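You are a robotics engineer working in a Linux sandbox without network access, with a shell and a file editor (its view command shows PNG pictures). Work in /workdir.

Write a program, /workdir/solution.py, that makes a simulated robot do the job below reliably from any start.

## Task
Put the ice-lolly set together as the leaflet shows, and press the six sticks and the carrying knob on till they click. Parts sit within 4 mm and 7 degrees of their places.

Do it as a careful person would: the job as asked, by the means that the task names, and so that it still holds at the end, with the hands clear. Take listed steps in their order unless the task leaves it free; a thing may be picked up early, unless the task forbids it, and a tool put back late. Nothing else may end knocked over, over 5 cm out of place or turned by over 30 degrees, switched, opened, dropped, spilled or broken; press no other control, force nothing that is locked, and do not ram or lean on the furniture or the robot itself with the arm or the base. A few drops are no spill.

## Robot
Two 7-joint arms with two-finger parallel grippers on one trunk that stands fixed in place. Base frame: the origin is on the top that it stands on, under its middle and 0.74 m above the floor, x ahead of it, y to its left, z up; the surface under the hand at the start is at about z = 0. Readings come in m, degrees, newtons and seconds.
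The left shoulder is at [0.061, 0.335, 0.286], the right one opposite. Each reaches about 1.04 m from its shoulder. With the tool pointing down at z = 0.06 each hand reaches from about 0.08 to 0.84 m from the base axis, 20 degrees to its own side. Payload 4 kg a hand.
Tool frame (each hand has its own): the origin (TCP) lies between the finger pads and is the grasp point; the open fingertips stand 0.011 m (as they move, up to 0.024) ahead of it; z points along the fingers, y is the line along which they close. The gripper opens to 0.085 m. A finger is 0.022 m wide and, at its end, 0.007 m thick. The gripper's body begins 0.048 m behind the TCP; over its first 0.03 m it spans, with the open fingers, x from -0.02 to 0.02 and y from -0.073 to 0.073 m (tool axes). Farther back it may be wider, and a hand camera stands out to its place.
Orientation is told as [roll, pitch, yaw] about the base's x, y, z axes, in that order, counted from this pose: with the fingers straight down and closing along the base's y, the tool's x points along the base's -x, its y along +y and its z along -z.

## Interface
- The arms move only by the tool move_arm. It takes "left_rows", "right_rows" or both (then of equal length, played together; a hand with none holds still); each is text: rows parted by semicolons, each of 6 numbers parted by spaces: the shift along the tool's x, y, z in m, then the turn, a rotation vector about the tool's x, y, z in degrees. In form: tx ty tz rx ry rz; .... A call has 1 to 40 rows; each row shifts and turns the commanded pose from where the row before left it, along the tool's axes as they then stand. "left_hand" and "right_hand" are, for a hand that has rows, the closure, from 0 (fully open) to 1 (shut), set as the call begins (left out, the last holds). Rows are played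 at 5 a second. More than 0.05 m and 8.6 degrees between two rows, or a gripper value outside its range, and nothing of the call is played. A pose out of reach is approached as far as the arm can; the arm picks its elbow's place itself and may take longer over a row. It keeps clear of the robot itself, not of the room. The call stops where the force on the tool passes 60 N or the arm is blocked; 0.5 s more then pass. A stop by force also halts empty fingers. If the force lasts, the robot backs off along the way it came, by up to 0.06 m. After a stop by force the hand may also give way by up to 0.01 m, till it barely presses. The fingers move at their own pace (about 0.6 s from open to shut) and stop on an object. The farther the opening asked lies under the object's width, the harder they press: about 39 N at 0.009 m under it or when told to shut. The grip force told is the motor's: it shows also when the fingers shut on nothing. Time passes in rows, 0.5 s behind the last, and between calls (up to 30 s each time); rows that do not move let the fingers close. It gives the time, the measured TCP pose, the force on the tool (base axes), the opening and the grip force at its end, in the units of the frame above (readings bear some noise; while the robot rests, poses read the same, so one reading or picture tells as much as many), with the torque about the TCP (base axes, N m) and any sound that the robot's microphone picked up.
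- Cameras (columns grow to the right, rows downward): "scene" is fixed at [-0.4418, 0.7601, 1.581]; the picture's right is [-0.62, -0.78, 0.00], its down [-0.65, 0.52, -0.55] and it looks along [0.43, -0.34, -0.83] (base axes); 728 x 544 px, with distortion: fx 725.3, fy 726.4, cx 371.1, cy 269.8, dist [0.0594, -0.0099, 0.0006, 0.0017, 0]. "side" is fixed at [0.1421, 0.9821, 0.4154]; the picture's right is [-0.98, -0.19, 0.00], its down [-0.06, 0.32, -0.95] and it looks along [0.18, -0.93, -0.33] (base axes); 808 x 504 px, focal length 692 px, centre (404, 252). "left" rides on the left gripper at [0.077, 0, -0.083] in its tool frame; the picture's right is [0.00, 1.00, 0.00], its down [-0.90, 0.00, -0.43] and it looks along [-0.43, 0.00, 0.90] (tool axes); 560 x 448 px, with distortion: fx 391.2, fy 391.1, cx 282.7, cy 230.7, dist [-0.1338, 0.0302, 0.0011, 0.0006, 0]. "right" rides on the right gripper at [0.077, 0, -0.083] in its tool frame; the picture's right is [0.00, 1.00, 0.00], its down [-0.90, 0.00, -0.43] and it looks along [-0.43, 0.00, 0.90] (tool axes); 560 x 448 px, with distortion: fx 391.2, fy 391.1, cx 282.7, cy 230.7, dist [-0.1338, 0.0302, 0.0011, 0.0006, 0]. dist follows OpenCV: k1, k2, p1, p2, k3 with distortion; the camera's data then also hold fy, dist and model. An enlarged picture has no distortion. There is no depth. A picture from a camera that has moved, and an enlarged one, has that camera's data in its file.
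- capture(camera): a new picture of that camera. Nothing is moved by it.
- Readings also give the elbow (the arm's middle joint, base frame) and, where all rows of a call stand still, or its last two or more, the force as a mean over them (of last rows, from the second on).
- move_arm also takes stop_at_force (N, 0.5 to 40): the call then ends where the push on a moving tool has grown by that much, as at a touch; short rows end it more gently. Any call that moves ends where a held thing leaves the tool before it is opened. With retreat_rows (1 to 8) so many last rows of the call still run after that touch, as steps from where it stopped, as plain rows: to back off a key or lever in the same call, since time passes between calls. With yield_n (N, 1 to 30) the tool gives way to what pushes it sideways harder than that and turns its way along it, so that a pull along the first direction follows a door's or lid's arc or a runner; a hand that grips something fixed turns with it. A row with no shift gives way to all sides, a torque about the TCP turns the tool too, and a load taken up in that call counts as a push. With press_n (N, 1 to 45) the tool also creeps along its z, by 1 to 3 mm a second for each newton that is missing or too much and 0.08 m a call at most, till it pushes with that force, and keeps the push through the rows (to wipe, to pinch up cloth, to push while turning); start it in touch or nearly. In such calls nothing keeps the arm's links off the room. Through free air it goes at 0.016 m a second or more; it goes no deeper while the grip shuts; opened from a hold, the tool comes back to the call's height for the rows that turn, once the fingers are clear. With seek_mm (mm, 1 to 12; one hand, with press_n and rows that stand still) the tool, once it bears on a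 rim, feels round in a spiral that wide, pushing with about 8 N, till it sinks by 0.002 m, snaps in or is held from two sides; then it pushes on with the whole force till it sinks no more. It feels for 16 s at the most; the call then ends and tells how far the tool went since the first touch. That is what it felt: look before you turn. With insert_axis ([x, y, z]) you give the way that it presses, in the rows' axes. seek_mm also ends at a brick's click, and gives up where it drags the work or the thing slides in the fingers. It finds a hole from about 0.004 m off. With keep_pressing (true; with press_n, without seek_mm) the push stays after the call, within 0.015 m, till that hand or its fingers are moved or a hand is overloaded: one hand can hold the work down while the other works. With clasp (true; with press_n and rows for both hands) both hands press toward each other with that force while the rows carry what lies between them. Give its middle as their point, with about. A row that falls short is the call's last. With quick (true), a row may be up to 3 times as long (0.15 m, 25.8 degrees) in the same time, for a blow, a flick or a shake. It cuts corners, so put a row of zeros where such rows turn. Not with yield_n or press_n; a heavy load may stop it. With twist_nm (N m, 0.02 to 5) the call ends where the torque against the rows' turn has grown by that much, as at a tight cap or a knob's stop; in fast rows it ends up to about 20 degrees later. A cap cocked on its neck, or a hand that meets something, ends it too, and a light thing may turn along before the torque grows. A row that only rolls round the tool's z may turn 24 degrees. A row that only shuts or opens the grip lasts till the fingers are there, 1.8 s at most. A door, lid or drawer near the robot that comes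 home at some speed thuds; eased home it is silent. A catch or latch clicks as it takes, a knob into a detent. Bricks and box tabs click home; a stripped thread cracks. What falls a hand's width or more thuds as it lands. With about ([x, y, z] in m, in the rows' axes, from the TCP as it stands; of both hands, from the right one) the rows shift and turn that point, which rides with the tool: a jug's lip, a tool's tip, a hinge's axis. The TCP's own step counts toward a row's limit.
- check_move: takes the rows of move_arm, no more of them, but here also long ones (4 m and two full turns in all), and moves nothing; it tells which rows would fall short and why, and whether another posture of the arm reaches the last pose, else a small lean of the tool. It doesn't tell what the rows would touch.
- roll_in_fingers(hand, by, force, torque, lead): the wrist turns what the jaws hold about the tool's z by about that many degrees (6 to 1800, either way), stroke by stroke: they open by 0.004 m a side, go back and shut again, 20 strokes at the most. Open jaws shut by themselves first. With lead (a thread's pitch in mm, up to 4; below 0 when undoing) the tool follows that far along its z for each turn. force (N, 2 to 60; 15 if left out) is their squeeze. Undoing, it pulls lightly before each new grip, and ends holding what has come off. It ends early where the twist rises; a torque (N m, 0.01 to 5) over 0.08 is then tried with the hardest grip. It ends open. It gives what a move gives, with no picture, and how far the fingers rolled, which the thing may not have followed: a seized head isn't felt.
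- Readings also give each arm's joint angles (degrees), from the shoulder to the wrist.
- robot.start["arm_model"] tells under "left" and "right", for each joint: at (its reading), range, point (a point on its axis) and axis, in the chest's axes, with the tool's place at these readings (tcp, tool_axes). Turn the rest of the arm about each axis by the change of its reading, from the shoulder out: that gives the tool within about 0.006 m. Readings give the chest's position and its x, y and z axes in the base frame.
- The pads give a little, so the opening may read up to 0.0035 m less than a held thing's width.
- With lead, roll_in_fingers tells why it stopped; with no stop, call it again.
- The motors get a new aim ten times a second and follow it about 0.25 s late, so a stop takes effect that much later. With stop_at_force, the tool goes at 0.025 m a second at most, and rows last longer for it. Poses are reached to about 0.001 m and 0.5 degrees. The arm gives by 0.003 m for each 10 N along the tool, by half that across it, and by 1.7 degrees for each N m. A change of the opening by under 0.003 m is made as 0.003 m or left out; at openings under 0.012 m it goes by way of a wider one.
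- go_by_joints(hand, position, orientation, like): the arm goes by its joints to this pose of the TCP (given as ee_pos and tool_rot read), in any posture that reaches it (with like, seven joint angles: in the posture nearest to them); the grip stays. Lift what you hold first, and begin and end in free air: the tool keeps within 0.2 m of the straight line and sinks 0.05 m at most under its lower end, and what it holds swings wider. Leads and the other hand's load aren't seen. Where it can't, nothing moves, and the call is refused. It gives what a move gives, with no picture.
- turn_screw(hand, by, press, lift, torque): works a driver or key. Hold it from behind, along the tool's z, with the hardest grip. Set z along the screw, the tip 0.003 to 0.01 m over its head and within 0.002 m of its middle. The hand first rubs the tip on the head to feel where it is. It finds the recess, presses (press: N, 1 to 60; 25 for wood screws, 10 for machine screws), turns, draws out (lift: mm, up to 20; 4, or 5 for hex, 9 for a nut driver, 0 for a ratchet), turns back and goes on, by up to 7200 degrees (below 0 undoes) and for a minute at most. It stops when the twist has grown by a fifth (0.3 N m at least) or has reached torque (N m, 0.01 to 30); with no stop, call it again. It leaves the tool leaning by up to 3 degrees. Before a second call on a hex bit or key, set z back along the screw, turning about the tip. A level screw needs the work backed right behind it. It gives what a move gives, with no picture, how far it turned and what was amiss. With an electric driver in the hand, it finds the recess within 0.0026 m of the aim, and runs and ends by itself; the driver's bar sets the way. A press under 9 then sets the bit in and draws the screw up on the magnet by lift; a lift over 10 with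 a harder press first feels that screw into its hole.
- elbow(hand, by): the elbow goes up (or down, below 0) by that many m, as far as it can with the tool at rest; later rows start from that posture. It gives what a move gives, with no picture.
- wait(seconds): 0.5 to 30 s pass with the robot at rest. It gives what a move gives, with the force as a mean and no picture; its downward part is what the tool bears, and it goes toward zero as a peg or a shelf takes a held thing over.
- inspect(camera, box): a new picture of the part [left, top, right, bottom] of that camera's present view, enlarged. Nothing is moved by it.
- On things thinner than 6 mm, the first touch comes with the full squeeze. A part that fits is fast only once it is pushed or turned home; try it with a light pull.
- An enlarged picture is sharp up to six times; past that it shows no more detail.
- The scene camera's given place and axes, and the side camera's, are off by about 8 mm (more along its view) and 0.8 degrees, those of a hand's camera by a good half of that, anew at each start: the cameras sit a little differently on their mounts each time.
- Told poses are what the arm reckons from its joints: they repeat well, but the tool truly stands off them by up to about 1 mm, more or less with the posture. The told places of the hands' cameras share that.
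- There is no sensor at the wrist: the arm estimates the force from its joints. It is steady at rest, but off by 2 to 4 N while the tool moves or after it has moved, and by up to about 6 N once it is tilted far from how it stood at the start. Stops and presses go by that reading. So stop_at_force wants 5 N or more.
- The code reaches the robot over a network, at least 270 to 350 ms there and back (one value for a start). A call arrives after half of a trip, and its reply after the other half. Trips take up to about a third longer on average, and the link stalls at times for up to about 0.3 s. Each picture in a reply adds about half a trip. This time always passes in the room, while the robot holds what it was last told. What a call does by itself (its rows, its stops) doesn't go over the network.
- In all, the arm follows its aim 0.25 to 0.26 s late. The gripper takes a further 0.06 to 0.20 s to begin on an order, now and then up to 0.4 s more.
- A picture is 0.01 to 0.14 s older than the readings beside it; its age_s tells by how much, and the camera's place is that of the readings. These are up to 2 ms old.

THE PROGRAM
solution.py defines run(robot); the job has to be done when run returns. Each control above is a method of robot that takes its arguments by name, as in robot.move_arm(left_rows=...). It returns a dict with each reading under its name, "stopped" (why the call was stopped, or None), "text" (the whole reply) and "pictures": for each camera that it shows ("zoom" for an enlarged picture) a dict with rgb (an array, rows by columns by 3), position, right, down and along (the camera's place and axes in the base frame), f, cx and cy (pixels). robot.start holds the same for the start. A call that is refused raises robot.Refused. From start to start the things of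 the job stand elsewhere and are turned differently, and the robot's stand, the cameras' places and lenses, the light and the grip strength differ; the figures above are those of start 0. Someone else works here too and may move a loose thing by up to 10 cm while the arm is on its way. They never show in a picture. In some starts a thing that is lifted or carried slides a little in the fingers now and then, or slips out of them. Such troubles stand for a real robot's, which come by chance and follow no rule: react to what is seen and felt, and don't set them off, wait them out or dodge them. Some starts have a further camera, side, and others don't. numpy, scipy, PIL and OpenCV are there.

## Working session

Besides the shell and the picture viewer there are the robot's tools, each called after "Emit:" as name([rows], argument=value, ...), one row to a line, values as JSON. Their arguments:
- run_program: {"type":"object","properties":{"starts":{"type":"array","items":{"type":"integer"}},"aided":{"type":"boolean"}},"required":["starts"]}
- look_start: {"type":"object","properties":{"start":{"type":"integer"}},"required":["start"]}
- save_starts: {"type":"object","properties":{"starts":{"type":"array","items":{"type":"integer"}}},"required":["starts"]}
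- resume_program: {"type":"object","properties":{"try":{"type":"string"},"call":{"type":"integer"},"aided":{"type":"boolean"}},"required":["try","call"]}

Start 0 reads:
time: 0.0
left_ee_pos: [0.5246, 0.4545, 0.3186]
left_tool_rot: [0.0, -0.1, -0.1]
left_ft_force: [0.0, 0.0, 0.0]
left_torque: [0.0, 0.0, 0.0]
left_width: 0.0853
left_grip_force: 0.0
left_joint angles: [14.4, 28.4, 50.0, 75.4, -21.5, 85.7, -146.3]
left_elbow: [0.26, 0.2869, 0.6539]
right_ee_pos: [0.3751, -0.0264, 0.2827]
right_tool_rot: [0.1, 0.0, -0.1]
right_ft_force: [0.0, 0.0, 0.0]
right_torque: [0.0, 0.0, 0.0]
right_width: 0.0853
right_grip_force: 0.1
right_joint angles: [40.7, 19.1, -4.2, 87.8, 1.3, 73.0, 134.9]
right_elbow: [0.168, -0.2449, 0.6839]
chest position: [0.0, -0.0, 0.2857]
chest axes: [[1.0, 0.0, 0.0], [0.0, 1.0, 0.0], [0.0, 0.0, 1.0]]
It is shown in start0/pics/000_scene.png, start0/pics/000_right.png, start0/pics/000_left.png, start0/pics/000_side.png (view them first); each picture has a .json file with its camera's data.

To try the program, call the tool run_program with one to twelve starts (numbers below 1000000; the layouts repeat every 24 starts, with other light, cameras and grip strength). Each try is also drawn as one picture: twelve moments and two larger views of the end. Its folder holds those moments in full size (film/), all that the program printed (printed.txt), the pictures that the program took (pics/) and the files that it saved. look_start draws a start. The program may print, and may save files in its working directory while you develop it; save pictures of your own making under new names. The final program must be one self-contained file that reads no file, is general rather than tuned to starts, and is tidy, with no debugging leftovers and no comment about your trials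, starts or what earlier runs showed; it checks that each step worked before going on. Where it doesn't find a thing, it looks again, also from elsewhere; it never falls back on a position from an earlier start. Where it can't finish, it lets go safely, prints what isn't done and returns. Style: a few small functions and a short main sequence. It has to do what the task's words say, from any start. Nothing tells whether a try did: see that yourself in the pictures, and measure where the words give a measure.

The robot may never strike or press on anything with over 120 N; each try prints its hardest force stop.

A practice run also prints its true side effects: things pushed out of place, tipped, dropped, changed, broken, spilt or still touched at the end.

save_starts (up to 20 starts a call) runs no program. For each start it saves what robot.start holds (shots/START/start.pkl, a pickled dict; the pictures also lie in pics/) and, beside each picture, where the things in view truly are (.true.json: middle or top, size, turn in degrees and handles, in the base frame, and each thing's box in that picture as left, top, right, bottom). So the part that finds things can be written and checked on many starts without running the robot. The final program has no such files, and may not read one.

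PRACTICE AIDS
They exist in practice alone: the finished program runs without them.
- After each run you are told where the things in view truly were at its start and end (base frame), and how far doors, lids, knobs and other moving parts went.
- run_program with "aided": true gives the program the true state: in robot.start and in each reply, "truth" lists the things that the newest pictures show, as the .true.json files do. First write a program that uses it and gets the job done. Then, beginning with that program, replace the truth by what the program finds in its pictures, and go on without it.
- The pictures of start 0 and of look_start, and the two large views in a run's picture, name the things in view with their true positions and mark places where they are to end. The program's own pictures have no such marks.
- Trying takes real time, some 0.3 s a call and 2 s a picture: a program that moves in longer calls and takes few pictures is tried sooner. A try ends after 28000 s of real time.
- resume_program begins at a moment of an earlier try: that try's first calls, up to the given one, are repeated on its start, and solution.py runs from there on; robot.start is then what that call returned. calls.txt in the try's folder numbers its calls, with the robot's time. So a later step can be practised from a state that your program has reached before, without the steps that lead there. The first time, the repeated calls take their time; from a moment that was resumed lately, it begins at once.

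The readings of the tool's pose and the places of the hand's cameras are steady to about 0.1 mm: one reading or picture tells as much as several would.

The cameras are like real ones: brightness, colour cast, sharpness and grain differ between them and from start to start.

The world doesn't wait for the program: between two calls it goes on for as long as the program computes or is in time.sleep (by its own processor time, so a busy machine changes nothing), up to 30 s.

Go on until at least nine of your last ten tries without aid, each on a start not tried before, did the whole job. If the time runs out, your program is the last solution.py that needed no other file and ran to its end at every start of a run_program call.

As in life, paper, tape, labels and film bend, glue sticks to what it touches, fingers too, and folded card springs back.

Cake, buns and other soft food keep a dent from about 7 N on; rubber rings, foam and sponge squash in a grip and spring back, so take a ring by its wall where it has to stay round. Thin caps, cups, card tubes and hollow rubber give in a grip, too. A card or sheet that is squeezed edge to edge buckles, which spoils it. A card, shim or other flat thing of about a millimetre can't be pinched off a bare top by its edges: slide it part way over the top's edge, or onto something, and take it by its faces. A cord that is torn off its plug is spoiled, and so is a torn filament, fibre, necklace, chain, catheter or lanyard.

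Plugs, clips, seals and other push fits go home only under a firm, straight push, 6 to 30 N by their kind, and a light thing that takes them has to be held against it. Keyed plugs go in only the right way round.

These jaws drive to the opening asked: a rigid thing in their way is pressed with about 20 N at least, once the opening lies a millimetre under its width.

```bash
cd /workdir; ls -laR . | head -50; cat start0/pics/*.json; nproc; free -g; python3 -V
```

```text
.:
total 16
drwxr-xr-x  4 agent agent 4096 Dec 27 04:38 .
drwxr-xr-x 22 root  root  4096 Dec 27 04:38 ..
drwxr-xr-x  2 agent agent 4096 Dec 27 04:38 pics
drwxr-xr-x  3 agent agent 4096 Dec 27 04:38 start0

./pics:
total 8
drwxr-xr-x 2 agent agent 4096 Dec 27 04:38 .
drwxr-xr-x 4 agent agent 4096 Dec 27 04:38 ..

./start0:
total 12
drwxr-xr-x 3 agent agent 4096 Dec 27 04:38 .
drwxr-xr-x 4 agent agent 4096 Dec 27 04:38 ..
drwxr-xr-x 2 agent agent 4096 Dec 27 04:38 pics

./start0/pics:
total 1712
drwxr-xr-x 2 agent agent   4096 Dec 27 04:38 .
drwxr-xr-x 3 agent agent   4096 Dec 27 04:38 ..
-rw-r--r-- 1 agent agent    271 Jan  1  1970 000_left.json
-rw-r--r-- 1 agent agent 261592 Jan  1  1970 000_left.png
-rw-r--r-- 1 agent agent    274 Jan  1  1970 000_right.json
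-rw-r--r-- 1 agent agent 289864 Jan  1  1970 000_right.png
-rw-r--r-- 1 agent agent    275 Jan  1  1970 000_scene.json
-rw-r--r-- 1 agent agent 513239 Jan  1  1970 000_scene.png
-rw-r--r-- 1 agent agent    197 Jan  1  1970 000_side.json
-rw-r--r-- 1 agent agent 657156 Jan  1  1970 000_side.png
{"position": [0.4479, 0.455, 0.4012], "right": [0.0007, 1.0, -0.0008], "down": [0.9019, -0.0003, 0.432], "along": [0.432, -0.0011, -0.9019], "f": 391.2, "cx": 282.7, "cy": 230.7, "fy": 391.1, "dist": [-0.1338, 0.0302, 0.0011, 0.0006, 0], "model": "radial", "age_s": 0.05}{"position": [0.2983, -0.0265, 0.3655], "right": [0.0007, 1.0, 0.0018], "down": [0.9027, -0.0013, 0.4304], "along": [0.4304, 0.0012, -0.9027], "f": 391.2, "cx": 282.7, "cy": 230.7, "fy": 391.1, "dist": [-0.1338, 0.0302, 0.0011, 0.0006, 0], "model": "radial", "age_s": 0.033}{"position": [-0.4418, 0.7601, 1.581], "right": [-0.621, -0.7838, 0.0], "down": [-0.6534, 0.5177, -0.5523], "along": [0.4329, -0.343, -0.8336], "f": 725.3, "cx": 371.1, "cy": 269.8, "fy": 726.4, "dist": [0.0594, -0.0099, 0.0006, 0.0017, 0], "model": "radial", "age_s": 0.032}{"position": [0.1421, 0.9821, 0.4154], "right": [-0.981, -0.194, 0.0], "down": [-0.0634, 0.3207, -0.9451], "along": [0.1834, -0.9271, -0.3269], "f": 692.4, "cx": 404.0, "cy": 252.0, "age_s": 0.026}2
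               total        used        free      shared  buff/cache   available
Mem:               3           0           3           0           0           3
Swap:              0           0           0
Python 3.13.15
```

View /workdir/start0/pics/000_scene.png

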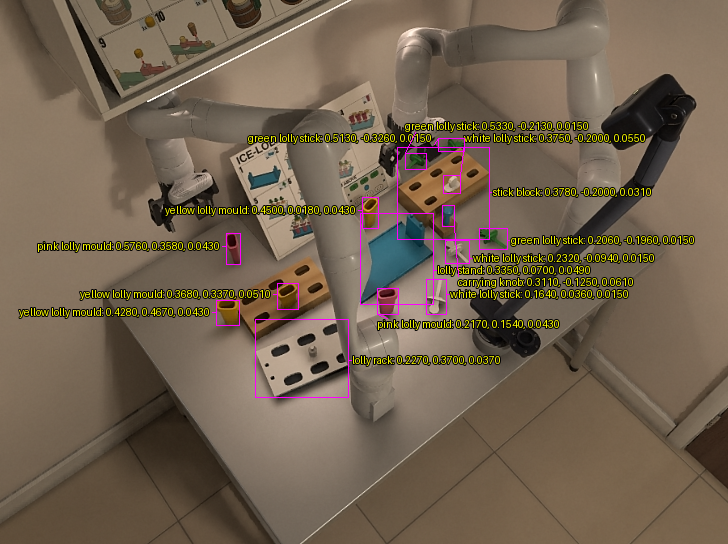

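View /workdir/start0/pics/000_right.png

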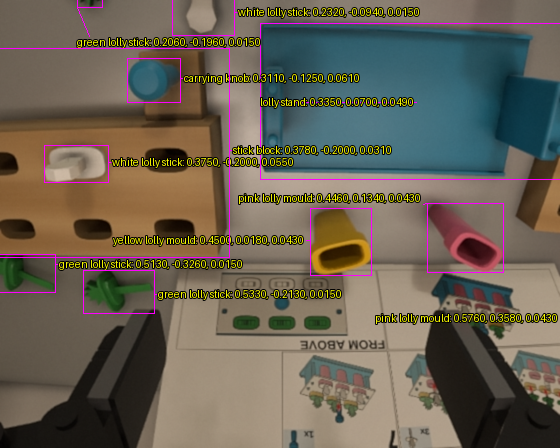

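View /workdir/start0/pics/000_left.png

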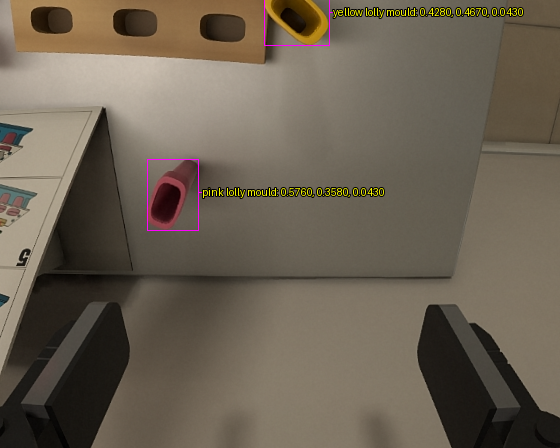

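View /workdir/start0/pics/000_side.png

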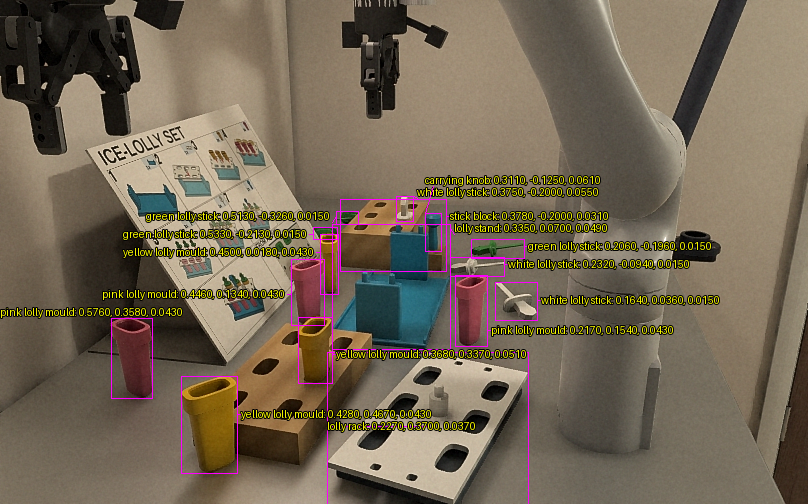

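Emit:
save_starts(starts=[0,1,2,3,4,5,6,7,8,9,10,11])

```text
shots/0: start.pkl, pics/000_scene.true.json, pics/000_right.true.json, pics/000_left.true.json, pics/000_side.true.json
shots/1: start.pkl, pics/000_scene.true.json, pics/000_right.true.json, pics/000_left.true.json, pics/000_side.true.json
shots/2: start.pkl, pics/000_scene.true.json, pics/000_right.true.json, pics/000_left.true.json, pics/000_side.true.json
shots/3: start.pkl, pics/000_scene.true.json, pics/000_right.true.json, pics/000_left.true.json, pics/000_side.true.json
shots/4: start.pkl, pics/000_scene.true.json, pics/000_right.true.json, pics/000_left.true.json, pics/000_side.true.json
shots/5: start.pkl, pics/000_scene.true.json, pics/000_right.true.json, pics/000_left.true.json, pics/000_side.true.json
shots/6: start.pkl, pics/000_scene.true.json, pics/000_right.true.json, pics/000_left.true.json, pics/000_side.true.json
shots/7: start.pkl, pics/000_scene.true.json, pics/000_right.true.json, pics/000_left.true.json, pics/000_side.true.json
shots/8: start.pkl, pics/000_scene.true.json, pics/000_right.true.json, pics/000_left.true.json, pics/000_side.true.json
shots/9: start.pkl, pics/000_scene.true.json, pics/000_right.true.json, pics/000_left.true.json, pics/000_side.true.json
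shots/10: start.pkl, pics/000_scene.true.json, pics/000_right.true.json, pics/000_left.true.json, pics/000_side.true.json
shots/11: start.pkl, pics/000_scene.true.json, pics/000_right.true.json, pics/000_left.true.json, pics/000_side.true.json
```

Emit:
look_start(start=1)

```text
time: 0.0
left_ee_pos: [0.4205, 0.3444, 0.3245]
left_tool_rot: [0.0, -0.1, -0.1]
left_ft_force: [0.0, 0.0, 0.0]
left_torque: [0.0, 0.0, 0.0]
left_width: 0.0851
left_grip_force: 0.1
left_joint angles: [-129.0, -44.5, -70.9, 93.9, -42.4, 100.3, -124.3]
left_elbow: [0.241, 0.0908, 0.582]
right_ee_pos: [0.4481, -0.102, 0.2852]
right_tool_rot: [0.0, 0.0, 0.0]
right_ft_force: [0.0, 0.0, 0.0]
right_torque: [0.0, 0.0, 0.0]
right_width: 0.0851
right_grip_force: 0.1
right_joint angles: [9.9, 23.5, -30.4, 84.4, 12.0, 75.4, 138.8]
right_elbow: [0.224, -0.308, 0.6729]
chest position: [0.0001, 0.0001, 0.2857]
chest axes: [[1.0, 0.0, 0.0], [0.0, 1.0, 0.0], [0.0, 0.0, 1.0]]
pictures: runs/002_start1/pics/000_scene.png, runs/002_start1/pics/000_right.png, runs/002_start1/pics/000_left.png, runs/002_start1/pics/000_side.png
```

```bash
cd /workdir; ls -R shots/0 runs; cat shots/0/pics/000_scene.true.json; python3 -c "
import pickle
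s=pickle.load(open('shots/0/start.pkl','rb'))
for k,v in s.items():
    if k=='pictures':
        for c,p in v.items(): print(c,{a:(b if a!='rgb' else b.shape) for a,b in p.items()})
    else: print(k,':',v)
"; pip list 2>/dev/null
```

```text
runs:
002_start1

runs/002_start1:
pics

runs/002_start1/pics:
000_left.json
000_left.png
000_right.json
000_right.png
000_scene.json
000_scene.png
000_side.json
000_side.png

shots/0:
pics
start.pkl

shots/0/pics:
000_left.json
000_left.png
000_left.true.json
000_right.json
000_right.png
000_right.true.json
000_scene.json
000_scene.png
000_scene.true.json
000_side.json
000_side.png
000_side.true.json
{"time_s": 0.0, "things": [{"name": "lolly stand", "centre": [0.335, 0.07, 0.049], "size": [0.24, 0.13, 0.098], "yaw": -90.0, "tilt": 0, "foot_top_z": [0.0, 0.098], "box": [360, 213, 433, 304]}, {"name": "lolly rack", "centre": [0.227, 0.37, 0.037], "size": [0.24, 0.124, 0.038], "yaw": -104.0, "tilt": 0, "foot_top_z": [0.018, 0.056], "box": [255, 319, 348, 397]}, {"name": "pink lolly mould", "centre": [0.446, 0.134, 0.043], "size": [0.049, 0.027, 0.086], "yaw": 64.0, "tilt": 0, "foot_top_z": [0.0, 0.086]}, {"name": "pink lolly mould", "centre": [0.217, 0.154, 0.043], "size": [0.049, 0.027, 0.086], "yaw": -117.0, "tilt": 0, "foot_top_z": [0.0, 0.086], "box": [377, 288, 398, 314]}, {"name": "pink lolly mould", "centre": [0.576, 0.358, 0.043], "size": [0.049, 0.027, 0.086], "yaw": 156.0, "tilt": 0, "foot_top_z": [0.0, 0.086], "box": [226, 233, 240, 264]}, {"name": "yellow lolly mould", "centre": [0.368, 0.337, 0.051], "size": [0.049, 0.027, 0.086], "yaw": -95.0, "tilt": 0, "foot_top_z": [0.008, 0.094], "box": [277, 283, 298, 309]}, {"name": "yellow lolly mould", "centre": [0.428, 0.467, 0.043], "size": [0.049, 0.027, 0.086], "yaw": -130.0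, "tilt": 0, "foot_top_z": [0.0, 0.086], "box": [216, 300, 239, 325]}, {"name": "yellow lolly mould", "centre": [0.45, 0.018, 0.043], "size": [0.049, 0.027, 0.086], "yaw": 105.0, "tilt": 0, "foot_top_z": [0.0, 0.086], "box": [362, 197, 378, 228]}, {"name": "white lolly stick", "centre": [0.375, -0.2, 0.055], "size": [0.049, 0.027, 0.093], "yaw": -90.0, "tilt": 0, "foot_top_z": [0.008, 0.101], "box": [443, 175, 460, 193]}, {"name": "white lolly stick", "centre": [0.164, 0.036, 0.015], "size": [0.049, 0.027, 0.093], "yaw": -143.0, "tilt": 103, "foot_top_z": [-0.009, 0.04], "box": [426, 279, 446, 314]}, {"name": "white lolly stick", "centre": [0.232, -0.094, 0.015], "size": [0.049, 0.027, 0.093], "yaw": 82.0, "tilt": 103, "foot_top_z": [-0.009, 0.04], "box": [445, 240, 469, 263]}, {"name": "green lolly stick", "centre": [0.513, -0.326, 0.015], "size": [0.049, 0.027, 0.095], "yaw": -14.0, "tilt": 102, "foot_top_z": [-0.009, 0.039], "box": [438, 138, 464, 151]}, {"name": "green lolly stick", "centre": [0.533, -0.213, 0.015], "size": [0.049, 0.027, 0.095], "yaw": 15.0, "tilt": 102, "foot_top_z": [-0.009, 0.039], "box": [405, 153, 426, 169]}, {"name": "green lolly stick", "centre": [0.206, -0.196, 0.015], "size": [0.049, 0.027, 0.095], "yaw": 90.0, "tilt": 102, "foot_top_z": [-0.009, 0.039], "box": [479, 228, 507, 249]}, {"name": "carrying knob", "centre": [0.311, -0.125, 0.061], "size": [0.028, 0.028, 0.062], "yaw": -90.0, "tilt": 0, "foot_top_z": [0.03, 0.092], "box": [442, 205, 454, 226]}, {"name": "stick block", "centre": [0.378, -0.2, 0.031], "size": [0.224, 0.173, 0.062], "yaw": -90.0, "tilt": 0, "foot_top_z": [0.0, 0.062], "box": [397, 147, 489, 239]}]}stopped : None
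text : time: 0.0
left_ee_pos: [0.5246, 0.4545, 0.3186]
left_tool_rot: [0.0, -0.1, -0.1]
left_ft_force: [0.0, 0.0, 0.0]
left_torque: [0.0, 0.0, 0.0]
left_width: 0.0853
left_grip_force: 0.0
left_joint angles: [14.4, 28.4, 50.0, 75.4, -21.5, 85.7, -146.3]
left_elbow: [0.26, 0.2869, 0.6539]
right_ee_pos: [0.3751, -0.0264, 0.2827]
right_tool_rot: [0.1, 0.0, -0.1]
right_ft_force: [0.0, 0.0, 0.0]
right_torque: [0.0, 0.0, 0.0]
right_width: 0.0853
right_grip_force: 0.1
right_joint angles: [40.7, 19.1, -4.2, 87.8, 1.3, 73.0, 134.9]
right_elbow: [0.168, -0.2449, 0.6839]
chest position: [0.0, -0.0, 0.2857]
chest axes: [[1.0, 0.0, 0.0], [0.0, 1.0, 0.0], [0.0, 0.0, 1.0]]
time : 0.0
left_ee_pos : [0.5246, 0.4545, 0.3186]
left_tool_rot : [0.0, -0.1, -0.1]
left_ft_force : [0.0, 0.0, 0.0]
left_torque : [0.0, 0.0, 0.0]
left_width : 0.0853
left_grip_force : 0.0
left_joint angles : [14.4, 28.4, 50.0, 75.4, -21.5, 85.7, -146.3]
left_elbow : [0.26, 0.2869, 0.6539]
right_ee_pos : [0.3751, -0.0264, 0.2827]
right_tool_rot : [0.1, 0.0, -0.1]
right_ft_force : [0.0, 0.0, 0.0]
right_torque : [0.0, 0.0, 0.0]
right_width : 0.0853
right_grip_force : 0.1
right_joint angles : [40.7, 19.1, -4.2, 87.8, 1.3, 73.0, 134.9]
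right_elbow : [0.168, -0.2449, 0.6839]
chest position : [0.0, -0.0, 0.2857]
chest axes : [[1.0, 0.0, 0.0], [0.0, 1.0, 0.0], [0.0, 0.0, 1.0]]
scene {'position': array([-0.4418,  0.7601,  1.581 ]), 'right': array([-0.621 , -0.7838,  0.    ]), 'down': array([-0.6534,  0.5177, -0.5523]), 'along': array([ 0.4329, -0.343 , -0.8336]), 'f': 725.3, 'cx': 371.1, 'cy': 269.8, 'fy': 726.4, 'dist': array([ 0.0594, -0.0099,  0.0006,  0.0017,  0.    ]), 'model': 'radial', 'age_s': 0.032, 'rgb': (544, 728, 3)}
right {'position': array([ 0.2983, -0.0265,  0.3655]), 'right': array([7.0e-04, 1.0e+00, 1.8e-03]), 'down': array([ 0.9027, -0.0013,  0.4304]), 'along': array([ 0.4304,  0.0012, -0.9027]), 'f': 391.2, 'cx': 282.7, 'cy': 230.7, 'fy': 391.1, 'dist': array([-0.1338,  0.0302,  0.0011,  0.0006,  0.    ]), 'model': 'radial', 'age_s': 0.033, 'rgb': (448, 560, 3)}
left {'position': array([0.4479, 0.455 , 0.4012]), 'right': array([ 7.e-04,  1.e+00, -8.e-04]), 'down': array([ 9.019e-01, -3.000e-04,  4.320e-01]), 'along': array([ 0.432 , -0.0011, -0.9019]), 'f': 391.2, 'cx': 282.7, 'cy': 230.7, 'fy': 391.1, 'dist': array([-0.1338,  0.0302,  0.0011,  0.0006,  0.    ]), 'model': 'radial', 'age_s': 0.05, 'rgb': (448, 560, 3)}
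side {'position': array([0.1421, 0.9821, 0.4154]), 'right': array([-0.981, -0.194,  0.   ]), 'down': array([-0.0634,  0.3207, -0.9451]), 'along': array([ 0.1834, -0.9271, -0.3269]), 'f': 692.4, 'cx': 404.0, 'cy': 252.0, 'age_s': 0.026, 'rgb': (504, 808, 3)}
arm_model : {'left': {'at': [14.41, 28.36, 49.99, 75.43, -21.47, 85.7, -146.32], 'range': [[-175.0, 175.0], [-126.0, 126.0], [-175.0, 175.0], [2.0, 145.0], [-175.0, 175.0], [-117.0, 117.0], [-175.0, 175.0]], 'point': [[0.06, 0.33, -0.1283], [0.0613, 0.3352, 0.0], [0.1597, 0.3165, 0.1852], [0.2596, 0.2866, 0.368], [0.4359, 0.3966, 0.3502], [0.524, 0.4549, 0.3424], [0.5243, 0.4547, 0.1749]], 'axis': [[0.0, 0.0, -1.0], [0.2488, 0.9685, 0.0], [0.46, -0.1182, 0.88], [-0.4928, 0.7905, 0.3637], [0.8306, 0.5519, -0.0741], [-0.5535, 0.8328, -0.0013], [0.0015, -0.0006, -1.0]], 'slides': [False, False, False, False, False, False, False], 'tcp': [0.5245, 0.4546, 0.0329], 'tool_axes': [[-1.0, 0.0012, -0.0015], [0.0012, 1.0, -0.0006], [0.0015, -0.0006, -1.0]]}, 'right': {'at': [40.66, 19.14, -4.23, 87.85, 1.35, 73.03, 134.88], 'range': [[-175.0, 175.0], [-126.0, 126.0], [-175.0, 175.0], [2.0, 145.0], [-175.0, 175.0], [-117.0, 117.0], [-175.0, 175.0]], 'point': [[0.06, -0.33, -0.1283], [0.0635, -0.3341, 0.0], [0.12, -0.294, 0.1988], [0.1678, -0.2445, 0.3977], [0.3041, -0.0988, 0.3372], [0.3756, -0.0269, 0.3063], [0.3754, -0.0265, 0.1389]], 'axis': [[0.0, 0.0, 1.0], [-0.6515, 0.7586, 0.0], [-0.2487, -0.2136, -0.9447], [-0.7026, 0.7112, 0.0242], [-0.6756, -0.6773, 0.2912], [-0.7076, 0.7066, 0.0017], [0.0007, -0.0017, 1.0]], 'slides': [False, False, False, False, False, False, False], 'tcp': [0.3753, -0.0263, -0.0032], 'tool_axes': [[-1.0, 0.0013, 0.0007], [0.0013, 1.0, 0.0017], [-0.0007, 0.0017, -1.0]]}}
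```

View /workdir/runs/002_start1/pics/000_scene.png

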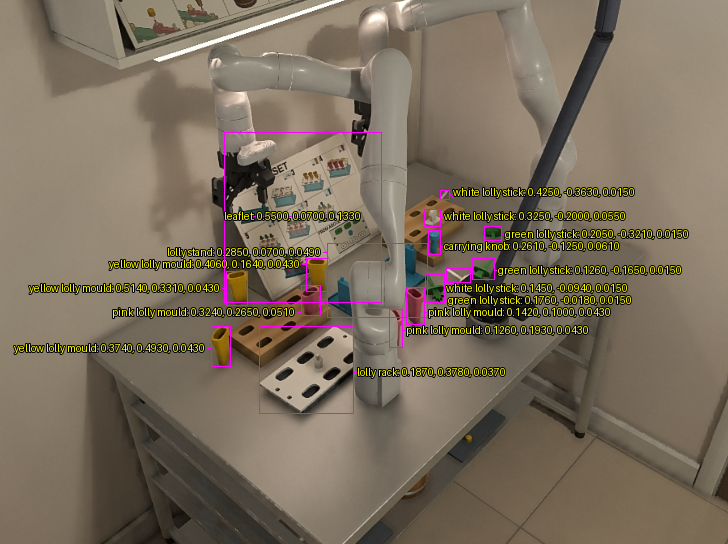

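View /workdir/runs/002_start1/pics/000_side.png

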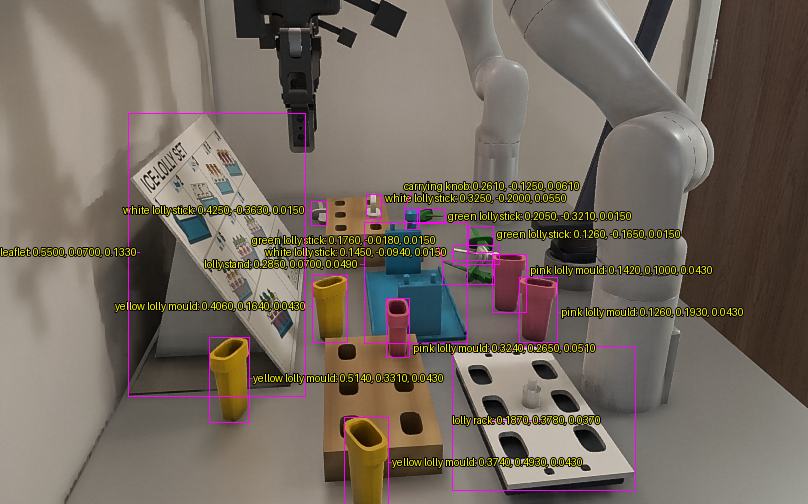

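Emit:
save_starts(starts=[12,13,14,15,16,17,18,19,20,21,22,23])

```text
shots/12: start.pkl, pics/000_scene.true.json, pics/000_right.true.json, pics/000_left.true.json, pics/000_side.true.json
shots/13: start.pkl, pics/000_scene.true.json, pics/000_right.true.json, pics/000_left.true.json, pics/000_side.true.json
shots/14: start.pkl, pics/000_scene.true.json, pics/000_right.true.json, pics/000_left.true.json, pics/000_side.true.json
shots/15: start.pkl, pics/000_scene.true.json, pics/000_right.true.json, pics/000_left.true.json, pics/000_side.true.json
shots/16: start.pkl, pics/000_scene.true.json, pics/000_right.true.json, pics/000_left.true.json, pics/000_side.true.json
shots/17: start.pkl, pics/000_scene.true.json, pics/000_right.true.json, pics/000_left.true.json, pics/000_side.true.json
shots/18: start.pkl, pics/000_scene.true.json, pics/000_right.true.json, pics/000_left.true.json, pics/000_side.true.json
shots/19: start.pkl, pics/000_scene.true.json, pics/000_right.true.json, pics/000_left.true.json, pics/000_side.true.json
shots/20: start.pkl, pics/000_scene.true.json, pics/000_right.true.json, pics/000_left.true.json, pics/000_side.true.json
shots/21: start.pkl, pics/000_scene.true.json, pics/000_right.true.json, pics/000_left.true.json, pics/000_side.true.json
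shots/22: start.pkl, pics/000_scene.true.json, pics/000_right.true.json, pics/000_left.true.json, pics/000_side.true.json
shots/23: start.pkl, pics/000_scene.true.json, pics/000_right.true.json, pics/000_left.true.json, pics/000_side.true.json
```

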